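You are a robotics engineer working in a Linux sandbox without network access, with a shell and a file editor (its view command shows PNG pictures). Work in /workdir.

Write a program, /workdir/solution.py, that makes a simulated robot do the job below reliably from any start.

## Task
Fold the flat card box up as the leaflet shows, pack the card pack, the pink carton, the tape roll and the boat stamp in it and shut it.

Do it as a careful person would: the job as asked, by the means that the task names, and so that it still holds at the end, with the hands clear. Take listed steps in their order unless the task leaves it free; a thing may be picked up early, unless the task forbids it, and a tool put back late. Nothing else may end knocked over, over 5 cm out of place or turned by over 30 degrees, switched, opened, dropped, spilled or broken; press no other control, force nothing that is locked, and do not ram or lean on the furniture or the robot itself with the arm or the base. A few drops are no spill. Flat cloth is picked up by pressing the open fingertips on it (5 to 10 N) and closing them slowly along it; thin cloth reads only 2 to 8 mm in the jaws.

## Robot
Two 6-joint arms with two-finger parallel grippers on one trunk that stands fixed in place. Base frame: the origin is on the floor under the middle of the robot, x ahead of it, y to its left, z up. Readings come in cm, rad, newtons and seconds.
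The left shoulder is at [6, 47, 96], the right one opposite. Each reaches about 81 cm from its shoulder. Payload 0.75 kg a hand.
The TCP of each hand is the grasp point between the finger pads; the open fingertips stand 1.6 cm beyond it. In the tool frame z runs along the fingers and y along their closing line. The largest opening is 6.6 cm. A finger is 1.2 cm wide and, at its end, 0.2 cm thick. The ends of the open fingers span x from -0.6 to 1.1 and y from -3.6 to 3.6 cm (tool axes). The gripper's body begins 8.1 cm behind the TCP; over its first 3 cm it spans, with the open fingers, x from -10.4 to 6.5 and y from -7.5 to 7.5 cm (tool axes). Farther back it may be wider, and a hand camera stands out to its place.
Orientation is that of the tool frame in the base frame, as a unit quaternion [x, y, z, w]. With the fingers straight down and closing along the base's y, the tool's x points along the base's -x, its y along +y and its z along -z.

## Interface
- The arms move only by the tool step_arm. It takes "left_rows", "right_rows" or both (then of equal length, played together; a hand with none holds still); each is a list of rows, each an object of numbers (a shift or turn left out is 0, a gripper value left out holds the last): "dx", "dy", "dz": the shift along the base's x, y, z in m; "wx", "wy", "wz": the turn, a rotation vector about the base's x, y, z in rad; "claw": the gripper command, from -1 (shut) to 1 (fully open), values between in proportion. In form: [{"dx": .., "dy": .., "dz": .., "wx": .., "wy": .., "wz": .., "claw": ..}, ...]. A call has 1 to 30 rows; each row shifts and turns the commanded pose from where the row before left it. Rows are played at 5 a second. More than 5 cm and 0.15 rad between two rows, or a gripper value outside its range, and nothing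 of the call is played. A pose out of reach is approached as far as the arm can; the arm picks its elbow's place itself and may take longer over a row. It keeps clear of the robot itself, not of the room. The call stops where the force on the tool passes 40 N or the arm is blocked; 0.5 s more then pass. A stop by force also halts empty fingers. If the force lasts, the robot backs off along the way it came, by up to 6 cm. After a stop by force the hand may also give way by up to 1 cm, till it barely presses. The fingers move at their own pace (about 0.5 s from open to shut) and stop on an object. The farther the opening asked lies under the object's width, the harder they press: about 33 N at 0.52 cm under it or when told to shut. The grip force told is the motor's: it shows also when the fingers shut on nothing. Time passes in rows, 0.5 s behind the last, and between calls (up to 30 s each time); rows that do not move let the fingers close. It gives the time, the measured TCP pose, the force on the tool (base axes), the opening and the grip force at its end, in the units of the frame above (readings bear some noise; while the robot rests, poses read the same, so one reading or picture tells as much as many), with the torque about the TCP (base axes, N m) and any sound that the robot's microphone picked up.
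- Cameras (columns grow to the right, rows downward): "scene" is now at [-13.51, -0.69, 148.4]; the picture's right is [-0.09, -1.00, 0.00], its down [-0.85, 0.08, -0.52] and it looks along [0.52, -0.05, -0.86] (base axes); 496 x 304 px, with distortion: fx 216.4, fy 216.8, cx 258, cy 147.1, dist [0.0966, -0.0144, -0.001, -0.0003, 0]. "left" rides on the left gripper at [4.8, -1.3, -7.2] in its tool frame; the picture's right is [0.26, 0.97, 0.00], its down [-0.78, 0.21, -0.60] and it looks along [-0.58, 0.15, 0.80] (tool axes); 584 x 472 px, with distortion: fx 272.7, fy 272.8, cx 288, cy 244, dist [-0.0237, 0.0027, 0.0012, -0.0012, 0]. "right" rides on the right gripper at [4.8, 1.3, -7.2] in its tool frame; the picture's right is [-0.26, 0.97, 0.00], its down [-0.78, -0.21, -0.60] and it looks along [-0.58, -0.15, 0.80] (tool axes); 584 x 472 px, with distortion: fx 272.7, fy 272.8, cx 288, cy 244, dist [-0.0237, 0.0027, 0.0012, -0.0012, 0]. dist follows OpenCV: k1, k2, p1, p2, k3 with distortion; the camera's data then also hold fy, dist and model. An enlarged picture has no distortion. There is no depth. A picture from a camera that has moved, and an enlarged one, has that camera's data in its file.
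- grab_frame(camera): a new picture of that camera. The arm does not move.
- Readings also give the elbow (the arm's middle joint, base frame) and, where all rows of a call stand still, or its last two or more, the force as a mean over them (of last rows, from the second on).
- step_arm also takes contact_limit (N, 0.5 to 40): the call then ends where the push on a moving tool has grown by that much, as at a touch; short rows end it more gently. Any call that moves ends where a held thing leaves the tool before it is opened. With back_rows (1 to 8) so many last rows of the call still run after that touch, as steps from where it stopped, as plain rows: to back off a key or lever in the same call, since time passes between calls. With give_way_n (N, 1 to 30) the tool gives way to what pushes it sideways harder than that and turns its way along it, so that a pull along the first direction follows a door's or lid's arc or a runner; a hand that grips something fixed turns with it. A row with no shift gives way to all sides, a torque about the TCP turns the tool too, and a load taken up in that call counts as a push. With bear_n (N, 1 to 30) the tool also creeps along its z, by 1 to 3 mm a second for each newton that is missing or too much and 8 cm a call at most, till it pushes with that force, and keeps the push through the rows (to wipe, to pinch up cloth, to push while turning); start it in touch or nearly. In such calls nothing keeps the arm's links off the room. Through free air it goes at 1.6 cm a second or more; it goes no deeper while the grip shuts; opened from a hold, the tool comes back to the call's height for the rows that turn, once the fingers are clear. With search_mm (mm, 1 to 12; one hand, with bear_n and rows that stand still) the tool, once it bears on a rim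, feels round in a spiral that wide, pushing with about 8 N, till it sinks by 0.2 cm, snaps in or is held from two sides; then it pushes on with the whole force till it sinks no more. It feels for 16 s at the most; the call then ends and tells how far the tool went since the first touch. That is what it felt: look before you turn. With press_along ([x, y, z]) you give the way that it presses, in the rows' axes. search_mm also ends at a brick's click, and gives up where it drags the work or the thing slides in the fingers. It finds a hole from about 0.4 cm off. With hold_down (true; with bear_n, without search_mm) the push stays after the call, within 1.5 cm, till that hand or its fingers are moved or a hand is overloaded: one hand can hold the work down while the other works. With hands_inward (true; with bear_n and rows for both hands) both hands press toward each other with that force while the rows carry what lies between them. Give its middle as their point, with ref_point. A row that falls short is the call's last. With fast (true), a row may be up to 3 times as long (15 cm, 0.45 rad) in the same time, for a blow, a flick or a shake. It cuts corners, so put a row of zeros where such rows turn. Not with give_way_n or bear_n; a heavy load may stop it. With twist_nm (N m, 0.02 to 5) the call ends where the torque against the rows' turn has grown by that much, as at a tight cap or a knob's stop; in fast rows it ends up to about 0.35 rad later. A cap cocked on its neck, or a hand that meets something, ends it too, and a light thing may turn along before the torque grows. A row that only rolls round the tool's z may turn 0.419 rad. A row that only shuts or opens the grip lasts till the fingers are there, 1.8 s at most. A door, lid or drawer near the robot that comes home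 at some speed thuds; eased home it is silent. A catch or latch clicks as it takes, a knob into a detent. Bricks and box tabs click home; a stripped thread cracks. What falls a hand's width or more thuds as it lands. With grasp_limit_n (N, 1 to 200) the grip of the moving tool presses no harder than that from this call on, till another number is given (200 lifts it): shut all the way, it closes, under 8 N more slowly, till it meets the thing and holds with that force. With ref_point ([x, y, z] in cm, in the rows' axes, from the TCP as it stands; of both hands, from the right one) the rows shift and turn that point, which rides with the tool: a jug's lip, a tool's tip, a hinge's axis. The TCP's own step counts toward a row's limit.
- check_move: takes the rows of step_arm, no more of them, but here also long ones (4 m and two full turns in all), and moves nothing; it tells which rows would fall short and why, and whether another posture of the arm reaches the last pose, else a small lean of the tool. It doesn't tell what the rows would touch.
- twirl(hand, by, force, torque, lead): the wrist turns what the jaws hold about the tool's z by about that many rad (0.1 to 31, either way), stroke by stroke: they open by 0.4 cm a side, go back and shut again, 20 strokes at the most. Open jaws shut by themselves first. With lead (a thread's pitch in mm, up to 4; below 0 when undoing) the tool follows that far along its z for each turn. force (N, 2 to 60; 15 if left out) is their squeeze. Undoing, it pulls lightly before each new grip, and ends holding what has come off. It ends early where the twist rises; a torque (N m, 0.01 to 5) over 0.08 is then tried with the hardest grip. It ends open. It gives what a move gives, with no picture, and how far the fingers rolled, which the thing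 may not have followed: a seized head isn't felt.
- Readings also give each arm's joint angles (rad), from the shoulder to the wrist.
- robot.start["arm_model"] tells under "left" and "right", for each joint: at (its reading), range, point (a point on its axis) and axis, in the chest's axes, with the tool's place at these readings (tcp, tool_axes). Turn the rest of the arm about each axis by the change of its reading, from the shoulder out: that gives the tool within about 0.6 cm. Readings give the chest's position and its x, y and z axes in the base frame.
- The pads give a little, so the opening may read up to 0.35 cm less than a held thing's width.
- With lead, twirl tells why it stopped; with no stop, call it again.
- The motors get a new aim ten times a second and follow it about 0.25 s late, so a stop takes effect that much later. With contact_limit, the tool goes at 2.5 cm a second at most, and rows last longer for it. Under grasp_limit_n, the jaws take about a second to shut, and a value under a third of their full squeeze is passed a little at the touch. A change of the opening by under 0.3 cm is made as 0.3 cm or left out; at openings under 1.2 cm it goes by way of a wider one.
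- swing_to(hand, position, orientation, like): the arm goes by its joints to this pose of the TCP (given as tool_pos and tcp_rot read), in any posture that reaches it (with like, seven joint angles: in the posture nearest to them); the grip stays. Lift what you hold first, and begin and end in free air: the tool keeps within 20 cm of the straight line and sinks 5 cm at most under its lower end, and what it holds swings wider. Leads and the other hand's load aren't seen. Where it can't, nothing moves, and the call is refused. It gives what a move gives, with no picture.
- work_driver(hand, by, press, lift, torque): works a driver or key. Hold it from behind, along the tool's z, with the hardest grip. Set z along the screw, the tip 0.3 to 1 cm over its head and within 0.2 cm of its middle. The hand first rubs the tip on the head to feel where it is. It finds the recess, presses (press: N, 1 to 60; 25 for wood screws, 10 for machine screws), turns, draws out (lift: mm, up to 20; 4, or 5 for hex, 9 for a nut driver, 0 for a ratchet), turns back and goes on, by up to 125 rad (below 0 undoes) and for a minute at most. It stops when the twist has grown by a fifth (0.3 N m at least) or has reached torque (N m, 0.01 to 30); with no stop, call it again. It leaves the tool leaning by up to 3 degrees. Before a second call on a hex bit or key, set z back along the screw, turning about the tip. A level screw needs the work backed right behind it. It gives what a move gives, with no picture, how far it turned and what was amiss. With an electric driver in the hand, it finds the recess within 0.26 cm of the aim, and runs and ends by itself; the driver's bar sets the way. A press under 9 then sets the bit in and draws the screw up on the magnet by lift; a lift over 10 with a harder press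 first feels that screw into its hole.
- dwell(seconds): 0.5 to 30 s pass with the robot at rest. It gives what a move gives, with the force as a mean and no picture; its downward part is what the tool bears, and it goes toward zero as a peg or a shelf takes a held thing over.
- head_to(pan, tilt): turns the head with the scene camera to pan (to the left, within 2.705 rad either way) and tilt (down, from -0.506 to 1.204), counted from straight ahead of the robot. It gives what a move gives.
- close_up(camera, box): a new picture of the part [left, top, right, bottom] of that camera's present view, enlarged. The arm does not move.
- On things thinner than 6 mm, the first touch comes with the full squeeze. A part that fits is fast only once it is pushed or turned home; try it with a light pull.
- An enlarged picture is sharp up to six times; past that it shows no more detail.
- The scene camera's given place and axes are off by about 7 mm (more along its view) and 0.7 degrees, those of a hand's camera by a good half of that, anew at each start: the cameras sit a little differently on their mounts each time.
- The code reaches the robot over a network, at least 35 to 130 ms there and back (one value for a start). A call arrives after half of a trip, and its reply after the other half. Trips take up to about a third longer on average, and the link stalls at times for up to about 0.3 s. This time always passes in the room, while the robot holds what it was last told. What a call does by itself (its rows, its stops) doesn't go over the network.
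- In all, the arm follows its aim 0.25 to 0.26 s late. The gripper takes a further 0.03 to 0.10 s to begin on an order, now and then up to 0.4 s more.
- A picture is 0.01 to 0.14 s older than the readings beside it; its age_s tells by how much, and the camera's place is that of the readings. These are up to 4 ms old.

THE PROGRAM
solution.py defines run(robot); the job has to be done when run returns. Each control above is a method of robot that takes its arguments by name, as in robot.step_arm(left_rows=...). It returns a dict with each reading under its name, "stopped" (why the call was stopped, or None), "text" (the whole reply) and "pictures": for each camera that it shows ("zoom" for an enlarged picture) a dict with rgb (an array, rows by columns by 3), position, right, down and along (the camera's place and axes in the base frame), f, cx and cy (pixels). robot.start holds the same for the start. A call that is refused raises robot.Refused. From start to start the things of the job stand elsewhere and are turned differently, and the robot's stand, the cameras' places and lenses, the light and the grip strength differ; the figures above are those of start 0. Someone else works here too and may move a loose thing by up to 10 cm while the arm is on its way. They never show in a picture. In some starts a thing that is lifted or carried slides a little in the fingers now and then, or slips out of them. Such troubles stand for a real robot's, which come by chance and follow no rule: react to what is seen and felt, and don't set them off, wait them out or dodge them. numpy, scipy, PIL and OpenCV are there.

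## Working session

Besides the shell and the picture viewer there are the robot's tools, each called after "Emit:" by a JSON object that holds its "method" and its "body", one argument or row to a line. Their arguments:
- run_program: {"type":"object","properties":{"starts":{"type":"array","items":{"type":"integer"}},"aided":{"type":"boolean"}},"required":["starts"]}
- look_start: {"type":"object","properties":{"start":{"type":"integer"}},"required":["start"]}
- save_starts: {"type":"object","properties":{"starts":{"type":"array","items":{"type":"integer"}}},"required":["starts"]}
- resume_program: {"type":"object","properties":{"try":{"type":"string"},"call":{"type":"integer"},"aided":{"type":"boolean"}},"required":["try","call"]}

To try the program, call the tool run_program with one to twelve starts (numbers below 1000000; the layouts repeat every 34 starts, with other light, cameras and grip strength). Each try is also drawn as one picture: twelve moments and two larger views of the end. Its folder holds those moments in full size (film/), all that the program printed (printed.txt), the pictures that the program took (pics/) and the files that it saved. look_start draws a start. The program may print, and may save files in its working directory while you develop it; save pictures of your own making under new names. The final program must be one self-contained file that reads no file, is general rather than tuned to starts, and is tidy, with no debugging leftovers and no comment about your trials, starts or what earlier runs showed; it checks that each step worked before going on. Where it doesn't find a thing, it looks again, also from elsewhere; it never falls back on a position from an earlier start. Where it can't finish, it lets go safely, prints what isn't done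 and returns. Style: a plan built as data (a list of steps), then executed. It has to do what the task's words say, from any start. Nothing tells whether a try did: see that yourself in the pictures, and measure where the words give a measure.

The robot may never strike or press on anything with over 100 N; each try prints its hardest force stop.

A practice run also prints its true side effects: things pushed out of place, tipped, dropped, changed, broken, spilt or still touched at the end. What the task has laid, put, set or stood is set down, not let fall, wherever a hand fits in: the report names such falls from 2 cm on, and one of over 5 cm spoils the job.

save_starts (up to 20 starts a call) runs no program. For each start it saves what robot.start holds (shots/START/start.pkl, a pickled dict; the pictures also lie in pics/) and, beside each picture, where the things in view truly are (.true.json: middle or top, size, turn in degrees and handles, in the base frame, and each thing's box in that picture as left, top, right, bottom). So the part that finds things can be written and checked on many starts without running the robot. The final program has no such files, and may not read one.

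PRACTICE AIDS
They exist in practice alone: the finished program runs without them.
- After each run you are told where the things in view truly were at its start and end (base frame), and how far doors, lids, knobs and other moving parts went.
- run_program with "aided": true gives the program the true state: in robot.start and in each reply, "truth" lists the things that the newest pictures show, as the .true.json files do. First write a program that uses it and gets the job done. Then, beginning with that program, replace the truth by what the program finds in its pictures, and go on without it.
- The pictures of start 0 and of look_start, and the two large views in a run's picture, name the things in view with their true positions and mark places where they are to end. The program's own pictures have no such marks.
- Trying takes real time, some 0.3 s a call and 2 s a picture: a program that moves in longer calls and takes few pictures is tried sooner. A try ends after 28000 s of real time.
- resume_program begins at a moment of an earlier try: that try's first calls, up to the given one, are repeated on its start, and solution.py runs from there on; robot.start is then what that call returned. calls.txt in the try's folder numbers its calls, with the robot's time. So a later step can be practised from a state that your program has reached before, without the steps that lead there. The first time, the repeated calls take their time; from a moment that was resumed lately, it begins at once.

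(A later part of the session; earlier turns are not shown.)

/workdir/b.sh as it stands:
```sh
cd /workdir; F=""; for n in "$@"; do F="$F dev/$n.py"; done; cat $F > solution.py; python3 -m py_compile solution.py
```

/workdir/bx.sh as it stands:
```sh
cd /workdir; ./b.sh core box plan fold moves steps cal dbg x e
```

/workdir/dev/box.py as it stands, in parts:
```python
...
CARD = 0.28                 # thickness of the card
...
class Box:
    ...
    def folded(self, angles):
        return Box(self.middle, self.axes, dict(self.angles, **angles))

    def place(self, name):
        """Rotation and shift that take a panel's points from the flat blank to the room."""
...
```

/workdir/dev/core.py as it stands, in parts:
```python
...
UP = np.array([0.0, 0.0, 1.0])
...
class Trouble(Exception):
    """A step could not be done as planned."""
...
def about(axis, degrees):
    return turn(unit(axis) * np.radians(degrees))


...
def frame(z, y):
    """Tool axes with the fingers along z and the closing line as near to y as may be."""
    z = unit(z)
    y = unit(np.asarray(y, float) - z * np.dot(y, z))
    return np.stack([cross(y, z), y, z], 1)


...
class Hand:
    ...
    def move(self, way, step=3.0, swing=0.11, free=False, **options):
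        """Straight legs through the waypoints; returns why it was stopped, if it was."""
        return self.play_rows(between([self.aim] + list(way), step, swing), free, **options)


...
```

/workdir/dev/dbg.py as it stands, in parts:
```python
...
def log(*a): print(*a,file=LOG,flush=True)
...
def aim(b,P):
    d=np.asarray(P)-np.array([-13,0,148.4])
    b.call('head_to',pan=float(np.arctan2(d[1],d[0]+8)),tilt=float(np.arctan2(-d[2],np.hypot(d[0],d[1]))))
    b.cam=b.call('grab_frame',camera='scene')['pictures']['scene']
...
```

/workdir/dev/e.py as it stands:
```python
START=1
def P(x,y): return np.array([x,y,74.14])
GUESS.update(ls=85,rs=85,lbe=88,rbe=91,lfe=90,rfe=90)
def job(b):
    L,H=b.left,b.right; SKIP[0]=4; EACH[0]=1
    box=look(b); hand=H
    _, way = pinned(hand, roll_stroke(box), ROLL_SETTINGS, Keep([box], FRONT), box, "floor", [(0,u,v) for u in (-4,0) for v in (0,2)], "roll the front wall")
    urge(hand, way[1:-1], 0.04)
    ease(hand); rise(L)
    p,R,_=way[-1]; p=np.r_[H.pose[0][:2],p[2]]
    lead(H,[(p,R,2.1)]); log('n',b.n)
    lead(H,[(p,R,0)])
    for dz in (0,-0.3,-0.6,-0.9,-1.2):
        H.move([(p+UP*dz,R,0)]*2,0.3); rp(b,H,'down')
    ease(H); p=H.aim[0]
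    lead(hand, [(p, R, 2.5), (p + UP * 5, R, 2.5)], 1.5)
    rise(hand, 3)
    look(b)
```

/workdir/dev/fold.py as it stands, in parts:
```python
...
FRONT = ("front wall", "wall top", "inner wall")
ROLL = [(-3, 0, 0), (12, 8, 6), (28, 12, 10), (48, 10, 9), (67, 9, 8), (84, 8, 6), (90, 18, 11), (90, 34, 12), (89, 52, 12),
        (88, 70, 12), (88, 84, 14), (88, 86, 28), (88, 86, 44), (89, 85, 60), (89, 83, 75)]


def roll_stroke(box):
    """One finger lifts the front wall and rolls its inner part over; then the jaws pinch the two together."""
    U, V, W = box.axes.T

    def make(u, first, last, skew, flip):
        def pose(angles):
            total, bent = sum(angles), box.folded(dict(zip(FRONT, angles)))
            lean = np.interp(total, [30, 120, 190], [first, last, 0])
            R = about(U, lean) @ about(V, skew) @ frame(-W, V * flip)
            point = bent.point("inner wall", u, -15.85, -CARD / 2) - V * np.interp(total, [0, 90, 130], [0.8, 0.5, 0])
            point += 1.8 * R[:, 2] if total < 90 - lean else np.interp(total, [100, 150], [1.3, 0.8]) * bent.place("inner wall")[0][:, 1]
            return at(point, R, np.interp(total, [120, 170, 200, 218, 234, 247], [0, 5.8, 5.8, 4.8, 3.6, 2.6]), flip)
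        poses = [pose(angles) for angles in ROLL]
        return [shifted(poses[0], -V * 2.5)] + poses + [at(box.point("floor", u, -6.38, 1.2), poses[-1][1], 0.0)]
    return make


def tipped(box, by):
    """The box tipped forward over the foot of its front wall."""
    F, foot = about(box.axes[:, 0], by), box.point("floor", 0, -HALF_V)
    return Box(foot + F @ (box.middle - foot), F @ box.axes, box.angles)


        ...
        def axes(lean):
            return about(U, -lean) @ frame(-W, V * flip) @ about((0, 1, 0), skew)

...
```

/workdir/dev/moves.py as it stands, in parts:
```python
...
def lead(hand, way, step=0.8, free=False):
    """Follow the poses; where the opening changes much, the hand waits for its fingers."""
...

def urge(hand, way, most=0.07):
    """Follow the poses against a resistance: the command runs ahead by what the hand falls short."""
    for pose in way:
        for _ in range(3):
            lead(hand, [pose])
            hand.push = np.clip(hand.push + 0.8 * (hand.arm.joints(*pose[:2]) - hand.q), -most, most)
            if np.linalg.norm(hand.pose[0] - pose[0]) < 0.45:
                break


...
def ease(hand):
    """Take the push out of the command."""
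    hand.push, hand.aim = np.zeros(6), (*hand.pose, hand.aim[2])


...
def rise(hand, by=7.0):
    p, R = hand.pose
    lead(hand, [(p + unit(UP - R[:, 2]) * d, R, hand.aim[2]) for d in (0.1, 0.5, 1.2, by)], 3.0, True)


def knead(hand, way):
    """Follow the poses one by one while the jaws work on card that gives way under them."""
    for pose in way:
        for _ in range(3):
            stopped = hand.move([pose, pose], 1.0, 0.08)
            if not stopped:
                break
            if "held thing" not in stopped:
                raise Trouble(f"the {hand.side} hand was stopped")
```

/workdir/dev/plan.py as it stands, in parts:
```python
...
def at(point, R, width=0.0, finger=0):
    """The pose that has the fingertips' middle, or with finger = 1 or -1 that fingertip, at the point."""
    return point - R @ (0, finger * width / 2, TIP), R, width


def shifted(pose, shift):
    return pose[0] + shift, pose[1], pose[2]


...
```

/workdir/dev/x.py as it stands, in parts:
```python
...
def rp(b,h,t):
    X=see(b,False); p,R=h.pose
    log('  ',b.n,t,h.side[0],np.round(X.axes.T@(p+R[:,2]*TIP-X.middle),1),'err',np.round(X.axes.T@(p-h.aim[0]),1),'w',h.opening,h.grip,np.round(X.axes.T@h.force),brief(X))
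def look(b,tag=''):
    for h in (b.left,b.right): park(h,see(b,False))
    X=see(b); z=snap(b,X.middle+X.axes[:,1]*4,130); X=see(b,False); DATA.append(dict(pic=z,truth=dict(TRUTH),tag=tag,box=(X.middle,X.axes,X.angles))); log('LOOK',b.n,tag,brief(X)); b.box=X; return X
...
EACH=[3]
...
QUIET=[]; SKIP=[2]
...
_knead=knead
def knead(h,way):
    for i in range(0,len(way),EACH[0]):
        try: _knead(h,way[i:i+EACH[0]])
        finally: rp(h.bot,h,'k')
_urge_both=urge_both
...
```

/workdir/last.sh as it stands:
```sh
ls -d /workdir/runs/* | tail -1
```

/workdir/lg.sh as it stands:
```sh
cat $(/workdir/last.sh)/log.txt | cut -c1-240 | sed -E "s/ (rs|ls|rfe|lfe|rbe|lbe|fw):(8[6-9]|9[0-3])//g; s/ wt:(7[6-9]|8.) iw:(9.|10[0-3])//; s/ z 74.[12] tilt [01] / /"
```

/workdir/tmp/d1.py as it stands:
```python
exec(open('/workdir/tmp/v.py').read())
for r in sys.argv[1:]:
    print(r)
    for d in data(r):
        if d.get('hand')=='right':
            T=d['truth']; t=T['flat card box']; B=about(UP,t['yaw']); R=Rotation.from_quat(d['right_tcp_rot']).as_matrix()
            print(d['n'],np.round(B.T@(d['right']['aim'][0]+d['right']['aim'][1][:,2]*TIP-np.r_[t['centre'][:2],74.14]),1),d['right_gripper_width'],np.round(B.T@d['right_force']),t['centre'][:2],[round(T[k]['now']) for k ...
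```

Emit:
{"method": "resume_program", "body": {
  "try": "040_start1",
  "call": 325,
  "aided": true
}}

```text
start 1: the program ran to its end; ended at 615 s after 59 calls; force stops 0; side effects: none; picture: runs/058_start1/film.png
truly, at the start (base frame, cm): flat card box middle [37.4, 11.7, 74.1], turned -44.0 degrees; card pack middle [59.2, -4.0, 75.7], turned -43.0 degrees; flat card box inside top [37.5, 11.8, 74.3], turned -44.0 degrees; pink carton middle [65.4, -10.5, 75.7], turned -54.0 degrees; tape roll middle [52.0, -10.2, 75.7], turned 133.0 degrees; boat stamp middle [57.8, -16.4, 75.7], turned -37.0 degrees; flat card box right front ear middle [38.8, -2.3, 74.1], turned to -0.0 degrees (shut 90.0, open 0.0); flat card box left front ear middle [23.4, 12.8, 74.1], turned to -0.0 degrees (shut 90.0, open 0.0); flat card box front wall middle [31.3, 5.4, 74.1], turned to -0.0 degrees (shut 90.0, open 0.0); flat card box wall top middle [29.5, 3.6, 74.1], turned to -0.0 degrees (shut 90.0, open 0.0); flat card box inner wall middle [27.8, 1.9, 74.1], turned to 0.0 degrees (shut 90.0, open 0.0); flat card box left side middle [29.7, 19.3, 74.1], turned to 0.0 degrees (shut 90.0, open 0.0); flat card box left back ear middle [35.8, 25.5, 74.1], turned to 0.0 degrees (shut 90.0, open 0.0); flat card box right side middle [45.2, 4.2, 74.1], turned to 0.0 degrees (shut 90.0, open 0.0); flat card box back wall middle [43.6, 18.0, 74.1], turned to -0.0 degrees (shut 90.0, open 0.0); goods board middle [58.0, -10.0, 74.4], turned -47.0 degrees
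truly, at the end (base frame, cm): flat card box middle [34.1, 0.5, 74.2], turned -23.0 degrees; card pack middle [59.2, -4.0, 75.7], turned -43.0 degrees; flat card box inside top [34.2, 0.7, 74.3], turned -23.0 degrees; pink carton middle [65.4, -10.5, 75.7], turned -54.0 degrees; tape roll middle [52.0, -10.2, 75.7], turned 133.0 degrees; boat stamp middle [57.8, -16.4, 75.7], turned -37.0 degrees; flat card box wall top middle [30.6, -7.9, 77.9], turned to 54.2 degrees (shut 90.0, open 0.0); flat card box inner wall middle [31.3, -6.3, 79.4], turned to 39.2 degrees (shut 90.0, open 0.0); flat card box left lid wing middle [31.8, 20.4, 74.2], turned to 1.1 degrees (shut 90.0, open 0.0); flat card box front wall middle [31.1, -6.8, 75.9], turned to 52.0 degrees (shut 90.0, open 0.0); striped hand towel middle [29.0, 66.1, 75.7], its own corners [[32.5, 55.5, 74.3], [21.1, 64.1, 74.1], [29.4, 71.5, 79.1], [36.8, 68.2, 74.1]], 36% lying open; flat card box lid flap middle [43.8, 23.6, 74.2], turned to 0.5 degrees (shut 90.0, open 0.0); flat card box left front ear middle [25.9, -2.9, 76.6], turned to 88.7 degrees (shut 90.0, open 0.0); flat card box right side middle [42.4, -2.9, 76.3], turned to 83.3 degrees (shut 90.0, open 0.0); flat card box lid middle [40.7, 16.4, 74.2], turned to 0.1 degrees (shut 90.0, open 0.0); flat card box left back ear middle [30.6, 9.0, 76.6], turned to 86.6 degrees (shut 90.0, open 0.0)
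truly, parts that move: flat card box right front ear turns from 90 (shut) to 0 (open) degrees: -0 at the start, -0 to 125.8 on the way, 88.7 at the end; flat card box left front ear turns from 90 (shut) to 0 (open) degrees: -0 at the start, -0 to 110.2 on the way, 88.7 at the end; flat card box front wall turns from 90 (shut) to 0 (open) degrees: -0 at the start, -0 to 93.7 on the way, 52 at the end; flat card box wall top turns from 90 (shut) to 0 (open) degrees: -0 at the start, -0.4 to 94.6 on the way, 54.2 at the end; flat card box inner wall turns from 90 (shut) to 0 (open) degrees: 0 at the start, 0 to 71.1 on the way, 39.2 at the end; flat card box left side turns from 90 (shut) to 0 (open) degrees: 0 at the start, 0 to 91.8 on the way, 88.9 at the end; flat card box left back ear turns from 90 (shut) to 0 (open) degrees: 0 at the start, 0 to 91.5 on the way, 86.6 at the end; flat card box right side turns from 90 (shut) to 0 (open) degrees: 0 at the start, 0 to 91.3 on the way, 83.3 at the end
```

```bash
cd /workdir; python3 tmp/d1.py $(basename $(./last.sh)); ./lg.sh | tail -16
```

```text
058_start1
6 [ -0.5 -18.2   3.9] 0.0 [1. 1. 3.] [34.5, 1.7] [0, 0, 0, 91, 92, 83, 79]
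12 [ -0.6 -18.4   0. ] 0.0 [-2. -4.  3.] [34.5, 1.7] [0, 0, 0, 91, 92, 83, 79]
13 [ -0.6 -18.3  -2.2] 0.0 [-1. -4.  4.] [34.5, 1.7] [0, 0, 0, 91, 92, 83, 79]
14 [ -0.6 -15.8  -2.1] 0.0 [-4. -3.  3.] [34.5, 1.7] [0, 0, 0, 91, 92, 83, 79]
15 [ -1.  -15.3   1.4] 0.0 [ 3.  1. -8.] [34.6, 1.7] [13, 7, 6, 91, 91, 83, 79]
16 [ -1.  -13.7   4.1] 0.0 [-0. -4. -6.] [34.6, 1.7] [26, 11, 10, 91, 91, 83, 79]
17 [ -1.  -13.7   4.1] 0.0 [ 2. -6. -2.] [34.6, 1.7] [26, 12, 11, 91, 91, 83, 79]
18 [ -0.3 -11.8   6.4] 0.0 [-2. -3. -4.] [34.6, 1.7] [50, 14, 8, 91, 91, 83, 79]
19 [ -0.3 -11.8   6.4] 0.0 [-2. -3. -4.] [34.6, 1.7] [49, 13, 8, 91, 91, 83, 79]
20 [ -0.3 -11.8   6.4] 0.0 [ 1.  1. -0.] [34.6, 1.7] [48, 14, 8, 91, 91, 83, 79]
21 [-0.3 -9.5  7.5] 0.0 [-4. -9.  4.] [34.6, 1.7] [60, 15, 10, 91, 91, 83, 79]
22 [-0.3 -9.5  7.5] 0.0 [-2. -7.  2.] [34.6, 1.7] [61, 15, 9, 91, 91, 83, 79]
23 [-0.3 -9.5  7.5] 0.0 [ 1. -4.  2.] [34.6, 1.7] [64, 13, 7, 91, 91, 83, 79]
24 [-0.2 -7.3  7.9] 0.0 [-4. -9.  1.] [34.6, 1.7] [82, 11, 6, 91, 91, 83, 79]
25 [-0.2 -5.3  7.7] 0.0 [ -4. -10.   3.] [34.6, 1.7] [92, 15, 9, 109, 102, 83, 79]
26 [-0.2 -5.1  7. ] 1.87 [ -5. -10.   4.] [34.6, 1.8] [94, 31, 13, 126, 110, 82, 79]
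27 [-0.2 -5.1  7. ] 1.89 [0. 1. 6.] [34.6, 1.8] [94, 31, 13, 125, 110, 82, 79]
28 [-0.2 -5.1  7. ] 1.89 [-1.  2.  5.] [34.6, 1.8] [94, 31, 13, 123, 110, 82, 79]
29 [-0.2 -5.3  6.1] 3.8 [-6. -7.  6.] [34.6, 1.8] [93, 48, 12, 112, 104, 82, 79]
30 [-0.2 -5.9  5.1] 5.9 [-4. -6.  6.] [34.6, 1.8] [92, 64, 13, 107, 110, 82, 82]
31 [-0.2 -5.8  4.1] 5.88 [-4. -5.  5.] [34.6, 1.8] [87, 88, 13, 102, 105, 90, 91]
32 [-0.2 -5.9  3.2] 5.59 [-4. -7. 12.] [34.6, 1.8] [88, 88, 17, 102, 105, 91, 92]
33 [-0.2 -5.9  3.2] 5.56 [-1. -6. 14.] [34.6, 1.8] [88, 85, 23, 102, 105, 91, 92]
34 [-0.2 -5.9  3.2] 5.52 [ 1. -1. 17.] [34.6, 1.8] [88, 83, 28, 102, 104, 91, 92]
35 [-0.2 -5.9  2.4] 4.87 [2. 4. 4.] [34.6, 1.8] [88, 90, 54, 89, 89, 89, 89]
36 [-0.1 -5.8  2.4] 4.94 [ 1.  3. -2.] [34.6, 1.7] [88, 90, 54, 89, 89, 89, 89]
37 [-0.1 -5.8  2.4] 4.94 [ 5. 13. -5.] [34.6, 1.7] [87, 89, 53, 89, 89, 89, 89]
38 [ 0.2 -5.4  1.7] 3.72 [-1.  4. -6.] [34.3, 1.4] [87, 88, 55, 89, 89, 89, 89]
39 [ 0.2 -5.4  1.7] 3.72 [ 1.  8. -5.] [34.3, 1.4] [87, 87, 53, 89, 89, 89, 89]
40 [ 0.2 -5.4  1.7] 3.67 [ 3. 11. -2.] [34.3, 1.4] [87, 86, 51, 89, 89, 89, 89]
41 [ 0.1 -5.6  1.3] 2.6 [ 4. 13.  1.] [34.4, 1.4] [90, 92, 58, 90, 90, 89, 89]
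42 [ 0.2 -5.6  1.3] 2.65 [-4. -7.  3.] [34.3, 1.4] [88, 92, 57, 90, 90, 89, 89]
43 [ 0.2 -5.6  1.3] 2.65 [ -4. -10.   6.] [34.3, 1.4] [88, 92, 56, 90, 90, 89, 89]
45 [ 0.5 -5.9  1.2] 1.93 [ 3.  2. 14.] [34.2, 1.7] [89, 93, 67, 90, 90, 90, 89]
46 [ 0.5 -5.9  1.2] 1.93 [ 3.  2. 12.] [34.2, 1.7] [89, 93, 67, 90, 90, 90, 89]
47 [ 0.5 -5.9  1.2] 1.91 [ 3.  1. 12.] [34.2, 1.7] [89, 92, 67, 90, 90, 90, 89]
48 [ 0.5 -5.9  0.9] 1.91 [-1. -5. 15.] [34.2, 1.7] [89, 92, 68, 90, 90, 89, 89]
49 [ 0.4 -6.1  0.6] 1.89 [-2. -8. 18.] [34.3, 1.8] [89, 90, 70, 90, 90, 89, 89]
50 [ 0.5 -6.1  0.3] 1.89 [ -3. -14.  22.] [34.3, 1.9] [89, 90, 71, 90, 90, 89, 89]
51 [ 0.4 -6.3 -0. ] 1.89 [ -4. -15.  24.] [34.4, 2.0] [89, 90, 71, 90, 90, 89, 89]
52 [ 0.7 -5.2  1.6] 2.54 [-3. -4. -0.] [34.0, 1.3] [88, 90, 68, 90, 90, 89, 89]
53 [ 0.6 -5.2  6.6] 2.62 [-0.  2. -5.] [34.1, 1.3] [88, 89, 67, 89, 89, 89, 89]
54 [ 0.3 -5.4  8.4] 2.62 [ 0.  2. -5.] [34.6, 0.4] [88, 88, 67, 89, 89, 89, 89]
57 [ 12.1 -28.   25.1] 6.59 [-2.  1.  3.] [34.1, 0.5] [52, 54, 39, 89, 89, 83, 89]
   20 urge r [ -0.4 -11.7   6.6] err [-0.1  0.1  0.2] w 0.0 19.0 [ 1.  1. -0.] [11.57 23.25] yaw -17 fw:48 wt:14 iw:8 rs:83 ls:79
   28 urge r [-0.5 -4.8  7.2] err [-0.3  0.3  0.2] w 1.89 0.1 [-1.  2.  5.] [11.58 23.24] yaw -17 fw:94 wt:31 iw:13 rs:82 rfe:123 ls:79 lfe:110
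   34 urge r [ 0.1 -5.8  3.6] err [0.3 0.1 0.3] w 5.52 0.1 [ 1. -1. 17.] [11.58 23.24] yaw -17 wt:83 iw:28 rfe:102 lfe:104
   43 urge r [ 0.5 -5.7  1.8] err [ 0.4 -0.1  0.5] w 2.65 2.0 [ -4. -10.   6.] [11.12 23.31] yaw -19 wt:92 iw:56
   45 . r [ 0.5 -6.   1.6] err [-0.  -0.   0.4] w 1.93 19.3 [ 3.  2. 14.] [11.29 22.97] yaw -19 wt:93 iw:67
n 45
   46 . r [ 0.5 -6.   1.6] err [-0.  -0.   0.4] w 1.93 19.4 [ 3.  2. 12.] [11.29 22.97] yaw -19 wt:93 iw:67
   47 down r [ 0.5 -6.   1.6] err [-0.  -0.   0.4] w 1.91 20.2 [ 3.  1. 12.] [11.29 22.97] yaw -19 wt:92 iw:67
   48 down r [ 0.5 -6.   1.6] err [-0.  -0.   0.7] w 1.91 19.3 [-1. -5. 15.] [11.29 22.97] yaw -19 wt:92 iw:68
   49 down r [ 0.5 -6.   1.6] err [-0.  0.  1.] w 1.89 18.9 [-2. -8. 18.] [11.37 22.97] yaw -19 wt:90 iw:70
   50 down r [ 0.5 -6.   1.6] err [0.  0.1 1.3] w 1.89 18.5 [ -3. -14.  22.] [11.48 22.91] yaw -19 wt:90 iw:71
   51 down r [ 0.5 -6.   1.6] err [0.  0.3 1.6] w 1.89 18.3 [ -4. -15.  24.] [11.58 22.9 ] yaw -19 wt:90 iw:71
   52 . r [ 0.5 -5.7  0.6] err [-0.1 -0.5 -0.8] w 2.54 1.6 [-3. -4. -0.] [10.85 23.15] yaw -19 z 74.3 tilt 1 wt:90 iw:68
   53 . r [ 0.5 -5.6  0.6] err [-0.1 -0.3 -0.6] w 2.62 3.3 [-0.  2. -5.] [10.9  23.21] yaw -19 z 79.2 tilt 3 wt:89 iw:67
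LOOK 59  [10.37 23.76] yaw -23 fw:52 wt:54 iw:39 rs:83
end 59
```

```bash
cd /workdir; python3 - <<'E'
s=open('dev/fold.py').read()
a=s.index('ROLL = ['); b=s.index('def tipped')
s=s[:a]+'''ROLL = [(-3, 0, 0), (12, 8, 6), (28, 12, 10), (48, 10, 9), (67, 9, 8), (84, 8, 6), (90, 18, 11), (90, 34, 12), (89, 52, 12),
        (88, 70, 12), (88, 84, 14), (88, 86, 28), (88, 88, 42), (88, 88, 53)]


def roll_stroke(box):
    """One finger lifts the front wall and rolls its inner part over; then the jaws pinch the two together, low down."""
    U, V, W = box.axes.T

    def make(u, first, last, skew, flip):
        def pose(angles):
            total, bent = sum(angles), box.folded(dict(zip(FRONT, angles)))
            lean = np.interp(total, [30, 120, 190], [first, last, 0])
            R = about(U, lean) @ about(V, skew) @ frame(-W, V * flip)
            point = bent.point("inner wall", u, -15.85, -CARD / 2) - V * np.interp(total, [0, 90, 130], [0.8, 0.5, 0])
            inset = np.interp(total, [100, 150, 202, 229], [1.3, 0.8, 0.8, 0.1])
            point += 1.8 * R[:, 2] if total < 90 - lean else inset * bent.place("inner wall")[0][:, 1]
            return at(point, R, np.interp(total, [120, 170, 186, 202, 218, 229], [0, 5.8, 5.8, 5.0, 4.4, 3.9]), flip)
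        poses = [pose(angles) for angles in ROLL]
        low = [at(box.point("floor", u, v, 0.5), poses[-1][1], width) for v, width in ((-5.4, 3.4), (-5.9, 2.2), (-6.35, 0.0))]
        return [shifted(poses[0], -V * 2.5)] + poses + low
    return make


'''+s[b:]
open('dev/fold.py','w').write(s)
s=open('dev/e.py').read()
a=s.index('    urge(hand, way[1:-1]')
s=s[:a]+'''    urge(hand, way[1:-3], 0.04)
    ease(hand); urge(hand,way[-3:-2],0.02); ease(hand)
    knead(H,way[-2:]); log('n',b.n)
    p,R=H.pose
    for dz in (-0.3,-0.6):
        H.move([(p+UP*dz,R,0)]*2,0.3); rp(b,H,'down')
    ease(H); p=H.aim[0]
    lead(hand, [(p, R, 4.5), (p + UP * 6, R, 4.5)], 1.5)
    rise(hand, 3); rise(L)
    look(b)
'''
open('dev/e.py','w').write(s)
E
./bx.sh
```

```text
(no output)
```

Emit:
{"method": "resume_program", "body": {
  "try": "040_start1",
  "call": 325,
  "aided": true
}}

```text
start 1: the program ran to its end; ended at 583 s after 36 calls; force stops 0; side effects: order box is still touched; order box inner is still touched; picture: runs/059_start1/film.png
truly, at the start (base frame, cm): flat card box middle [37.4, 11.7, 74.1], turned -44.0 degrees; card pack middle [59.2, -4.0, 75.7], turned -43.0 degrees; flat card box inside top [37.5, 11.8, 74.3], turned -44.0 degrees; pink carton middle [65.4, -10.5, 75.7], turned -54.0 degrees; tape roll middle [52.0, -10.2, 75.7], turned 133.0 degrees; boat stamp middle [57.8, -16.4, 75.7], turned -37.0 degrees; flat card box right front ear middle [38.8, -2.3, 74.1], turned to -0.0 degrees (shut 90.0, open 0.0); flat card box left front ear middle [23.4, 12.8, 74.1], turned to -0.0 degrees (shut 90.0, open 0.0); flat card box front wall middle [31.3, 5.4, 74.1], turned to -0.0 degrees (shut 90.0, open 0.0);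 flat card box wall top middle [29.5, 3.6, 74.1], turned to -0.0 degrees (shut 90.0, open 0.0); flat card box inner wall middle [27.8, 1.9, 74.1], turned to 0.0 degrees (shut 90.0, open 0.0); flat card box left side middle [29.7, 19.3, 74.1], turned to 0.0 degrees (shut 90.0, open 0.0); flat card box left back ear middle [35.8, 25.5, 74.1], turned to 0.0 degrees (shut 90.0, open 0.0); flat card box right side middle [45.2, 4.2, 74.1], turned to 0.0 degrees (shut 90.0, open 0.0); flat card box back wall middle [43.6, 18.0, 74.1], turned to -0.0 degrees (shut 90.0, open 0.0); goods board middle [58.0, -10.0, 74.4], turned -47.0 degrees
truly, at the end (base frame, cm): flat card box middle [34.5, 1.6, 74.1], turned -18.0 degrees; card pack middle [59.2, -4.0, 75.7], turned -43.0 degrees; flat card box inside top [34.6, 1.8, 74.3], turned -18.0 degrees; pink carton middle [65.4, -10.5, 75.7], turned -54.0 degrees; tape roll middle [52.0, -10.2, 75.7], turned 133.0 degrees; boat stamp middle [57.8, -16.4, 75.7], turned -37.0 degrees; flat card box inner wall middle [33.0, -3.0, 76.9], turned to 59.7 degrees (shut 90.0, open 0.0); flat card box front wall middle [32.4, -4.8, 76.3], turned to 87.2 degrees (shut 90.0, open 0.0); flat card box wall top middle [32.5, -4.6, 78.5], turned to 84.5 degrees (shut 90.0, open 0.0); flat card box left side middle [26.2, 4.3, 76.3], turned to 88.8 degrees (shut 90.0, open 0.0); flat card box left back ear middle [30.5, 9.5, 76.3], turned to 91.5 degrees (shut 90.0, open 0.0); flat card box right front ear middle [38.2, -6.3, 76.4], turned to 89.3 degrees (shut 90.0, open 0.0); flat card box left front ear middle [26.9, -2.6, 76.4], turned to 89.3 degrees (shut 90.0, open 0.0); flat card box back wall middle [37.2, 10.0, 74.2], turned to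 0.2 degrees (shut 90.0, open 0.0); flat card box right side middle [42.8, -1.1, 76.3], turned to 88.8 degrees (shut 90.0, open 0.0); flat card box right back ear middle [42.4, 5.6, 76.3], turned to 91.0 degrees (shut 90.0, open 0.0)
truly, parts that move: flat card box right front ear turns from 90 (shut) to 0 (open) degrees: -0 at the start, -0 to 128.5 on the way, 89.3 at the end; flat card box left front ear turns from 90 (shut) to 0 (open) degrees: -0 at the start, -0 to 112.8 on the way, 89.3 at the end; flat card box front wall turns from 90 (shut) to 0 (open) degrees: -0 at the start, -0 to 94 on the way, 87.2 at the end; flat card box wall top turns from 90 (shut) to 0 (open) degrees: -0 at the start, -0.4 to 88.2 on the way, 84.5 at the end; flat card box inner wall turns from 90 (shut) to 0 (open) degrees: 0 at the start, 0 to 59.7 on the way, 59.7 at the end; flat card box left side turns from 90 (shut) to 0 (open) degrees: 0 at the start, 0 to 91.8 on the way, 88.8 at the end; flat card box left back ear turns from 90 (shut) to 0 (open) degrees: 0 at the start, 0 to 91.5 on the way, 91.5 at the end; flat card box right side turns from 90 (shut) to 0 (open) degrees: 0 at the start, 0 to 91.7 on the way, 88.8 at the end
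```

```bash
cd /workdir; python3 tmp/d1.py $(basename $(./last.sh)) | tail -24; ./lg.sh | tail -14
```

```text
13 [ -0.6 -18.2  -2.2] 0.0 [-1. -4.  4.] [34.5, 1.7] [0, 0, 0, 91, 92, 83, 79]
14 [ -0.6 -18.4  -2.1] 0.0 [ 3.  5. -7.] [34.5, 1.7] [0, 0, 0, 91, 92, 83, 79]
15 [ -0.6 -15.8  -2.1] 0.0 [-4. -5.  4.] [34.5, 1.7] [0, 0, 0, 91, 92, 83, 79]
16 [ -0.7 -15.3   1.4] 0.0 [ 1.  0. -8.] [34.6, 1.7] [12, 6, 5, 91, 91, 83, 79]
17 [ -1.  -13.8   4. ] 0.0 [ 0. -3. -6.] [34.6, 1.7] [25, 12, 11, 91, 91, 83, 79]
18 [ -0.9 -11.9   6. ] 0.0 [ -4. -10.   4.] [34.6, 1.8] [43, 21, 13, 91, 91, 83, 79]
19 [-0.3 -9.6  7.5] 0.0 [-5. -9.  1.] [34.6, 1.8] [64, 16, 8, 91, 91, 83, 79]
20 [-0.3 -9.6  7.5] 0.0 [-5. -8.  2.] [34.6, 1.8] [64, 16, 8, 91, 91, 83, 79]
21 [-0.2 -7.4  7.9] 0.0 [ -5. -10.   3.] [34.6, 1.8] [79, 15, 7, 91, 91, 83, 79]
22 [-0.2 -5.4  7.7] 0.0 [ -6. -13.   2.] [34.6, 1.8] [92, 16, 7, 101, 96, 83, 79]
23 [-0.2 -5.1  7.2] 1.85 [ -5. -13.   5.] [34.6, 1.8] [94, 29, 12, 128, 113, 82, 79]
24 [-0.2 -5.3  6.4] 3.78 [ 2. -0.  6.] [34.6, 1.8] [93, 46, 14, 119, 107, 82, 78]
25 [-0.2 -5.9  5.3] 5.88 [ 6. 12.  2.] [34.6, 1.8] [92, 64, 13, 109, 110, 82, 82]
26 [-0.2 -5.8  4.2] 5.88 [-2. -6.  7.] [34.6, 1.8] [90, 84, 14, 106, 108, 90, 90]
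27 [-0.2 -5.6  3.2] 4.98 [-1. -6. 11.] [34.6, 1.8] [90, 86, 17, 106, 108, 92, 92]
28 [-0.2 -5.6  3.2] 4.91 [ -2. -10.  15.] [34.6, 1.8] [90, 84, 20, 106, 108, 92, 92]
29 [-0.2 -5.6  3.2] 4.89 [ 2. -1. 17.] [34.6, 1.8] [90, 81, 27, 106, 107, 92, 92]
30 [-0.2 -5.4  2.1] 4.39 [1. 3. 4.] [34.6, 1.8] [87, 88, 52, 89, 89, 90, 90]
31 [-0.2 -5.4  2.1] 4.41 [ 4.  9. -1.] [34.6, 1.8] [87, 88, 52, 89, 89, 90, 90]
32 [-0.2 -5.4  2.1] 4.43 [-0.  3. -4.] [34.6, 1.8] [86, 85, 51, 89, 89, 90, 90]
33 [-0.  -5.2  1.3] 4.03 [ 1.  9. -3.] [34.5, 1.6] [86, 83, 56, 89, 89, 90, 90]
34 [-0.  -5.2  1.3] 4.01 [-3.  2. -2.] [34.5, 1.6] [86, 83, 55, 89, 89, 90, 90]
35 [-0.  -5.2  1.3] 3.99 [-1.  6. -3.] [34.5, 1.6] [86, 83, 53, 89, 89, 90, 90]
36 [-0.4 -5.4  0.5] 3.44 [0. 3. 0.] [34.5, 1.6] [87, 84, 60, 89, 89, 89, 89]
LOOK 5  [11.42 23.2 ] yaw -18 rs:83 ls:85
   chose roll the front wall [0.27 0.37 0.5 ] ((0, 30, 0, 20, 1), (-4, 0, 30, 90, 180))
   11 bear l [-4.3  0.1  0.3] err [0. 0. 0.] w 0.0 17.5 [ 0.  0. 17.] [11.44 23.21] yaw -18 rs:83 ls:79
   18 urge r [ -0.9 -11.6   6.2] err [-0.   0.2  0.2] w 0.0 18.7 [ -4. -10.   4.] [11.58 23.24] yaw -17 fw:43 wt:21 iw:13 rs:83 ls:79
   23 urge r [ 0.2 -5.2  7.3] err [ 0.4 -0.1  0. ] w 1.85 0.1 [ -5. -13.   5.] [11.6  23.25] yaw -17 fw:94 wt:29 iw:12 rs:82 rfe:128 ls:79 lfe:113
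   29 urge r [-0.1 -5.3  3.6] err [0.1 0.3 0.4] w 4.89 0.0 [ 2. -1. 17.] [11.61 23.24] yaw -17 wt:81 iw:27 rfe:106 lfe:107
   35 urge r [-0.4 -5.2  1.2] err [-0.4  0.  -0.1] w 3.99 1.4 [-1.  6. -3.] [11.4  23.25] yaw -18 wt:83 iw:53
STOP stopped in row 2 (right hand): the held thing left the tool; the commanded pose is now the measured one
   36 urge r [-0.4 -5.4  0.5] err [0. 0. 0.] w 3.44 0.8 [0. 3. 0.] [11.38 23.26] yaw -18 wt:84 iw:60
end 36
TROUBLE the right hand was stopped
```

```bash
cd /workdir; python3 - <<'E'
s=open('dev/moves.py').read()
a=s.index('def knead')
s=s[:a].rstrip()+'\n'
a=s.index('def urge(')
s=s[:a]+'''def knead(hand, way, rows=2):
    """Follow the poses one by one while the jaws work on card that gives way under them."""
    for pose in way:
        for _ in range(4):
            stopped = hand.move([pose] * (3 if abs(pose[2] - hand.aim[2]) > 1.4 else rows), 0.9, 0.08)
            if not stopped:
                break
            if "held thing" not in stopped:
                raise Trouble(f"the {hand.side} hand was stopped")


'''+s[a:]
s=s.replace('''            lead(hand, [pose])
            hand.push''','''            knead(hand, [pose], 1)
            hand.push''')
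open('dev/moves.py','w').write(s)
s=open('dev/x.py').read()
s=s.replace('''def knead(h,way):
    for i in range(0,len(way),EACH[0]):
        try: _knead(h,way[i:i+EACH[0]])
        finally: rp(h.bot,h,'k')''','''def knead(h,way,*a):
    for i in range(0,len(way),EACH[0]):
        try: _knead(h,way[i:i+EACH[0]],*a)
        finally:
            if not QUIET: rp(h.bot,h,'k')''')
open('dev/x.py','w').write(s)
E
./bx.sh
```

```text
(no output)
```

Emit:
{"method": "resume_program", "body": {
  "try": "040_start1",
  "call": 325,
  "aided": true
}}

```text
start 1: the program ran to its end; ended at 610 s after 57 calls; force stops 0; side effects: none; picture: runs/060_start1/film.png
truly, at the start (base frame, cm): flat card box middle [37.4, 11.7, 74.1], turned -44.0 degrees; card pack middle [59.2, -4.0, 75.7], turned -43.0 degrees; flat card box inside top [37.5, 11.8, 74.3], turned -44.0 degrees; pink carton middle [65.4, -10.5, 75.7], turned -54.0 degrees; tape roll middle [52.0, -10.2, 75.7], turned 133.0 degrees; boat stamp middle [57.8, -16.4, 75.7], turned -37.0 degrees; flat card box right front ear middle [38.8, -2.3, 74.1], turned to -0.0 degrees (shut 90.0, open 0.0); flat card box left front ear middle [23.4, 12.8, 74.1], turned to -0.0 degrees (shut 90.0, open 0.0); flat card box front wall middle [31.3, 5.4, 74.1], turned to -0.0 degrees (shut 90.0, open 0.0); flat card box wall top middle [29.5, 3.6, 74.1], turned to -0.0 degrees (shut 90.0, open 0.0); flat card box inner wall middle [27.8, 1.9, 74.1], turned to 0.0 degrees (shut 90.0, open 0.0); flat card box left side middle [29.7, 19.3, 74.1], turned to 0.0 degrees (shut 90.0, open 0.0); flat card box left back ear middle [35.8, 25.5, 74.1], turned to 0.0 degrees (shut 90.0, open 0.0); flat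 card box right side middle [45.2, 4.2, 74.1], turned to 0.0 degrees (shut 90.0, open 0.0); flat card box back wall middle [43.6, 18.0, 74.1], turned to -0.0 degrees (shut 90.0, open 0.0); goods board middle [58.0, -10.0, 74.4], turned -47.0 degrees
truly, at the end (base frame, cm): flat card box middle [34.0, 2.2, 74.1], turned -19.0 degrees; card pack middle [59.2, -4.0, 75.7], turned -43.0 degrees; flat card box inside top [34.1, 2.4, 74.3], turned -19.0 degrees; pink carton middle [65.4, -10.5, 75.7], turned -54.0 degrees; tape roll middle [52.0, -10.2, 75.7], turned 133.0 degrees; boat stamp middle [57.8, -16.4, 75.7], turned -37.0 degrees; flat card box wall top middle [30.9, -6.6, 77.8], turned to 40.5 degrees (shut 90.0, open 0.0); flat card box left lid wing middle [30.6, 21.9, 74.2], turned to 1.1 degrees (shut 90.0, open 0.0); flat card box inner wall middle [31.6, -4.9, 79.2], turned to 60.8 degrees (shut 90.0, open 0.0); flat card box lid flap middle [42.3, 25.8, 74.2], turned to 0.3 degrees (shut 90.0, open 0.0); striped hand towel middle [29.0, 66.1, 75.7], its own corners [[32.5, 55.5, 74.3], [21.1, 64.1, 74.1], [29.4, 71.5, 79.1], [36.8, 68.2, 74.1]], 36% lying open; flat card box front wall middle [31.4, -5.4, 75.8], turned to 50.6 degrees (shut 90.0, open 0.0); flat card box lid middle [39.7, 18.4, 74.1], turned to -0.0 degrees (shut 90.0, open 0.0); flat card box left front ear middle [26.0, -1.8, 76.6], turned to 87.0 degrees (shut 90.0, open 0.0); flat card box right side middle [42.4, -0.7, 76.3], turned to 83.2 degrees (shut 90.0, open 0.0); flat card box left back ear middle [30.0, 10.3, 76.6], turned to 90.2 degrees (shut 90.0, open 0.0)
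truly, parts that move: flat card box right front ear turns from 90 (shut) to 0 (open) degrees: -0 at the start, -0 to 126.3 on the way, 87 at the end; flat card box left front ear turns from 90 (shut) to 0 (open) degrees: -0 at the start, -0 to 113.1 on the way, 87 at the end; flat card box front wall turns from 90 (shut) to 0 (open) degrees: -0 at the start, -0 to 93.9 on the way, 50.6 at the end; flat card box wall top turns from 90 (shut) to 0 (open) degrees: -0 at the start, -0.4 to 77.9 on the way, 40.5 at the end; flat card box inner wall turns from 90 (shut) to 0 (open) degrees: 0 at the start, 0 to 110.3 on the way, 60.8 at the end; flat card box left side turns from 90 (shut) to 0 (open) degrees: 0 at the start, 0 to 90.2 on the way, 82.2 at the end; flat card box left back ear turns from 90 (shut) to 0 (open) degrees: 0 at the start, 0 to 91.5 on the way, 90.2 at the end; flat card box right side turns from 90 (shut) to 0 (open) degrees: 0 at the start, 0 to 88.3 on the way, 83.2 at the end
```

```bash
cd /workdir; ./lg.sh | tail -16
```

```text
   14 bear l [-4.3  0.3  0.3] err [0. 0. 0.] w 0.0 17.8 [ 1. -2. 16.] [11.46 23.19] yaw -18 rs:83 ls:79
   23 urge r [ -0.7 -11.8   6. ] err [0.1 0.  0.1] w 0.0 19.2 [-4. -9.  4.] [11.53 23.21] yaw -18 fw:38 wt:26 iw:13 rs:83 ls:79
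   29 urge r [ 0.2 -5.3  7.4] err [ 0.3 -0.2  0.2] w 1.83 0.1 [ -4. -14.   4.] [11.57 23.19] yaw -18 fw:94 wt:28 iw:12 rs:82 rfe:124 ls:79 lfe:109
   37 urge r [-0.  -6.   2.4] err [ 0.  -0.4 -0.9] w 5.02 1.1 [2. 3. 3.] [11.57 23.14] yaw -17 wt:68 iw:67
   43 urge r [-0.4 -5.1  1.4] err [-0.4  0.2  0.1] w 3.99 2.2 [-0. 13. -1.] [11.53 23.15] yaw -17 fw:85 wt:71 iw:61
STOP stopped in row 2 (right hand): the held thing left the tool; the commanded pose is now the measured one
   45 urge r [-0.5 -5.3  0.4] err [-0.4  0.2 -0.1] w 3.36 0.6 [2. 7. 0.] [11.53 23.15] yaw -17 wt:73 iw:70
   46 k r [-0.4 -5.8  0.3] err [-0.4  0.2 -0.2] w 2.27 4.0 [ 4. 15. -5.] [11.55 23.12] yaw -17 wt:67 iw:93
   47 k r [-0.4 -6.5  0.4] err [-0.4  0.1 -0.1] w 0.84 23.9 [ 3.  9. -5.] [11.57 23.11] yaw -17 wt:70 iw:110
n 47
   48 down r [-0.4 -6.5  0.4] err [ 0.  -0.   0.3] w 0.84 23.9 [ -3. -11.  10.] [11.57 23.11] yaw -17 wt:70 iw:110
   49 down r [-0.4 -6.5  0.4] err [0.  0.  0.6] w 0.84 23.8 [ -4. -14.  15.] [11.57 23.11] yaw -17 wt:70 iw:110
   50 . r [-0.4 -6.6  0.3] err [ 0.1 -0.1 -0.1] w 4.49 0.0 [4. 4. 2.] [11.6  23.11] yaw -17 wt:63 iw:90
   51 . r [-0.3 -6.3  5.9] err [-0.2 -0.1 -0.5] w 4.54 0.1 [-1.  1. -5.] [11.27 23.04] yaw -19 fw:51 wt:41 iw:61 rs:83 ls:82
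LOOK 57  [11.45 22.51] yaw -19 fw:51 wt:40 iw:61 rs:83 ls:82
end 57
```

```bash
cd /workdir; cp dev/e.py dev/old/e60.py; python3 - <<'E'
s=open('dev/e.py').read()
a=s.index('    box=look(b)')
s=s[:a]+'''    p,R=H.pose; H.aim=(p,R,0); L.aim=(*L.pose,0)
    knead(H,[(p,R,1.25),(p+UP*0.8,R,1.25),(p+UP*1.6,R,1.3),(p+UP*1.6,R,0),(p+UP*1.6,R,0)])
    for dz in (1.3,1.0,0.7,0.4,0.1,-0.2):
        H.move([(p+UP*dz,R,0)]*2,0.3); rp(b,H,'down')
    ease(H); p=H.aim[0]
    knead(H, [(p, R, 4.5), (p + UP * 6, R, 4.5)])
    rise(H, 3); rise(L)
    look(b)
'''
open('dev/e.py','w').write(s)
E
./bx.sh
```

```text
(no output)
```

Emit:
{"method": "resume_program", "body": {
  "try": "060_start1",
  "call": 371,
  "aided": true
}}

```text
start 1: the program ran to its end; ended at 621 s after 22 calls; force stops 0; side effects: none; picture: runs/061_start1/film.png
truly, at the start (base frame, cm): flat card box middle [37.4, 11.7, 74.1], turned -44.0 degrees; card pack middle [59.2, -4.0, 75.7], turned -43.0 degrees; flat card box inside top [37.5, 11.8, 74.3], turned -44.0 degrees; pink carton middle [65.4, -10.5, 75.7], turned -54.0 degrees; tape roll middle [52.0, -10.2, 75.7], turned 133.0 degrees; boat stamp middle [57.8, -16.4, 75.7], turned -37.0 degrees; flat card box right front ear middle [38.8, -2.3, 74.1], turned to -0.0 degrees (shut 90.0, open 0.0); flat card box left front ear middle [23.4, 12.8, 74.1], turned to -0.0 degrees (shut 90.0, open 0.0); flat card box front wall middle [31.3, 5.4, 74.1], turned to -0.0 degrees (shut 90.0, open 0.0); flat card box wall top middle [29.5, 3.6, 74.1], turned to -0.0 degrees (shut 90.0, open 0.0); flat card box inner wall middle [27.8, 1.9, 74.1], turned to 0.0 degrees (shut 90.0, open 0.0); flat card box left side middle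 [29.7, 19.3, 74.1], turned to 0.0 degrees (shut 90.0, open 0.0); flat card box left back ear middle [35.8, 25.5, 74.1], turned to 0.0 degrees (shut 90.0, open 0.0); flat card box right side middle [45.2, 4.2, 74.1], turned to 0.0 degrees (shut 90.0, open 0.0); flat card box back wall middle [43.6, 18.0, 74.1], turned to -0.0 degrees (shut 90.0, open 0.0); goods board middle [58.0, -10.0, 74.4], turned -47.0 degrees
truly, at the end (base frame, cm): flat card box middle [33.5, 3.8, 74.2], turned -18.0 degrees; card pack middle [59.2, -4.0, 75.7], turned -43.0 degrees; flat card box inside top [33.5, 3.9, 74.3], turned -18.0 degrees; pink carton middle [65.4, -10.5, 75.7], turned -54.0 degrees; tape roll middle [52.0, -10.2, 75.7], turned 133.0 degrees; boat stamp middle [57.8, -16.4, 75.7], turned -37.0 degrees; flat card box lid flap middle [41.3, 27.5, 74.2], turned to 0.3 degrees (shut 90.0, open 0.0); flat card box left lid wing middle [29.6, 23.4, 74.2], turned to 1.1 degrees (shut 90.0, open 0.0); flat card box wall top middle [30.5, -5.2, 77.8], turned to 40.4 degrees (shut 90.0, open 0.0); striped hand towel middle [29.0, 66.1, 75.7], its own corners [[32.5, 55.5, 74.3], [21.1, 64.1, 74.1], [29.4, 71.5, 79.1], [36.8, 68.2, 74.1]], 36% lying open; flat card box inner wall middle [31.1, -3.3, 79.0], turned to 65.9 degrees (shut 90.0, open 0.0); flat card box lid middle [38.8, 20.0, 74.2], turned to -0.0 degrees (shut 90.0, open 0.0); flat card box front wall middle [30.9, -3.9, 75.8], turned to 50.1 degrees (shut 90.0, open 0.0); flat card box left back ear middle [29.2, 11.8, 76.6], turned to 90.2 degrees (shut 90.0, open 0.0); flat card box left front ear middle [25.5, -0.4, 76.6], turned to 86.3 degrees (shut 90.0, open 0.0); flat card box right side middle [41.9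, 1.0, 76.3], turned to 83.1 degrees (shut 90.0, open 0.0)
truly, parts that move: flat card box right front ear turns from 90 (shut) to 0 (open) degrees: -0 at the start, -0 to 126.3 on the way, 86.5 at the end; flat card box left front ear turns from 90 (shut) to 0 (open) degrees: -0 at the start, -0 to 113.1 on the way, 86.3 at the end; flat card box front wall turns from 90 (shut) to 0 (open) degrees: -0 at the start, -0 to 93.9 on the way, 50.1 at the end; flat card box wall top turns from 90 (shut) to 0 (open) degrees: -0 at the start, -0.4 to 77.9 on the way, 40.4 at the end; flat card box inner wall turns from 90 (shut) to 0 (open) degrees: 0 at the start, 0 to 112.1 on the way, 65.9 at the end; flat card box left side turns from 90 (shut) to 0 (open) degrees: 0 at the start, 0 to 90.2 on the way, 82.1 at the end; flat card box left back ear turns from 90 (shut) to 0 (open) degrees: 0 at the start, 0 to 91.5 on the way, 90.2 at the end; flat card box right side turns from 90 (shut) to 0 (open) degrees: 0 at the start, 0 to 88.3 on the way, 83.1 at the end
```

```bash
cd /workdir; cat $(./last.sh)/log.txt | cut -c1-200
```

```text
   4 k r [-0.4 -6.2  0.3] err [-0.  -0.3 -0. ] w 1.47 9.9 [ 2.  3. -2.] [11.55 23.12] yaw -17 z 74.1 tilt 0 fw:89 wt:69 iw:103 rs:88 rfe:90 rbe:91 ls:88 lfe:90 lbe:90
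   5 k r [-0.4 -6.3  0.8] err [ 0.1 -0.4 -0.3] w 1.3 3.1 [  3.  10. -10.] [11.57 23.11] yaw -17 z 74.1 tilt 0 fw:90 wt:68 iw:106 rs:88 rfe:90 rbe:91 ls:88 lfe:90 lbe:90
   6 k r [-0.3 -6.2  2.3] err [ 0.2 -0.3  0.4] w 1.47 4.0 [0. 2. 0.] [11.57 23.11] yaw -17 z 74.1 tilt 0 fw:90 wt:66 iw:100 rs:88 rfe:91 rbe:91 ls:88 lfe:91 lbe:90
   7 k r [-0.3 -6.4  2.3] err [ 0.2 -0.5  0.4] w 0.84 22.7 [3. 7. 0.] [11.61 23.12] yaw -17 z 74.1 tilt 0 fw:90 wt:68 iw:112 rs:88 rfe:90 rbe:91 ls:88 lfe:90 lbe:90
   8 k r [-0.3 -6.4  2.3] err [ 0.2 -0.5  0.3] w 0.84 22.5 [ 4.  8. -0.] [11.62 23.11] yaw -17 z 74.1 tilt 0 fw:90 wt:68 iw:112 rs:88 rfe:90 rbe:91 ls:88 lfe:90 lbe:90
   9 down r [-0.3 -6.4  2.3] err [ 0.2 -0.5  0.7] w 0.84 22.9 [ -8. -18.   9.] [11.64 23.09] yaw -17 z 74.1 tilt 0 fw:91 wt:68 iw:112 rs:88 rfe:90 rbe:91 ls:88 lfe:90 lbe:90
   10 down r [-0.2 -6.4  2.3] err [ 0.3 -0.5  1. ] w 0.84 22.6 [-1. -8. 13.] [11.67 23.07] yaw -17 z 74.1 tilt 0 fw:91 wt:68 iw:112 rs:88 rfe:90 rbe:91 ls:88 lfe:90 lbe:90
   11 down r [-0.2 -6.4  2.3] err [ 0.3 -0.4  1.3] w 0.84 22.5 [ -3. -12.  17.] [11.67 23.07] yaw -17 z 74.1 tilt 0 fw:91 wt:68 iw:112 rs:88 rfe:90 rbe:91 ls:88 lfe:90 lbe:90
   12 down r [-0.2 -6.4  2.3] err [ 0.3 -0.4  1.6] w 0.84 22.5 [ -3. -15.  18.] [11.67 23.07] yaw -17 z 74.1 tilt 0 fw:91 wt:68 iw:112 rs:88 rfe:90 rbe:91 ls:88 lfe:90 lbe:90
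   13 down r [-0.2 -6.4  2.3] err [ 0.3 -0.4  1.9] w 0.84 22.5 [ -7. -23.  25.] [11.71 23.05] yaw -17 z 74.1 tilt 0 fw:91 wt:68 iw:112 rs:88 rfe:90 rbe:91 ls:88 lfe:90 lbe:90
   14 down r [-0.2 -6.4  2.3] err [ 0.3 -0.3  2.2] w 0.84 22.9 [ -8. -27.  27.] [11.74 23.05] yaw -17 z 74.1 tilt 0 fw:91 wt:68 iw:112 rs:88 rfe:90 rbe:91 ls:88 lfe:90 lbe:90
   15 k r [-0.  -6.4  2.6] err [ 0.2 -0.   0.3] w 4.56 0.0 [ 5. 11. -3.] [11.74 23.05] yaw -17 z 74.1 tilt 0 fw:85 wt:55 iw:84 rs:88 rfe:89 rbe:91 ls:88 lfe:89 lbe:90
   16 k r [ 0.1 -6.5  8.6] err [ 0.3 -0.1  0.4] w 4.54 0.1 [ 1.  2. -5.] [11.74 23.05] yaw -17 z 74.1 tilt 0 fw:51 wt:41 iw:66 rs:83 rfe:86 rbe:91 ls:82 lfe:86 lbe:90
LOOK 22  [12.23 20.98] yaw -18 z 74.1 tilt 0 fw:50 wt:40 iw:66 rs:83 rfe:86 rbe:91 ls:82 lfe:86 lbe:90
end 22
```

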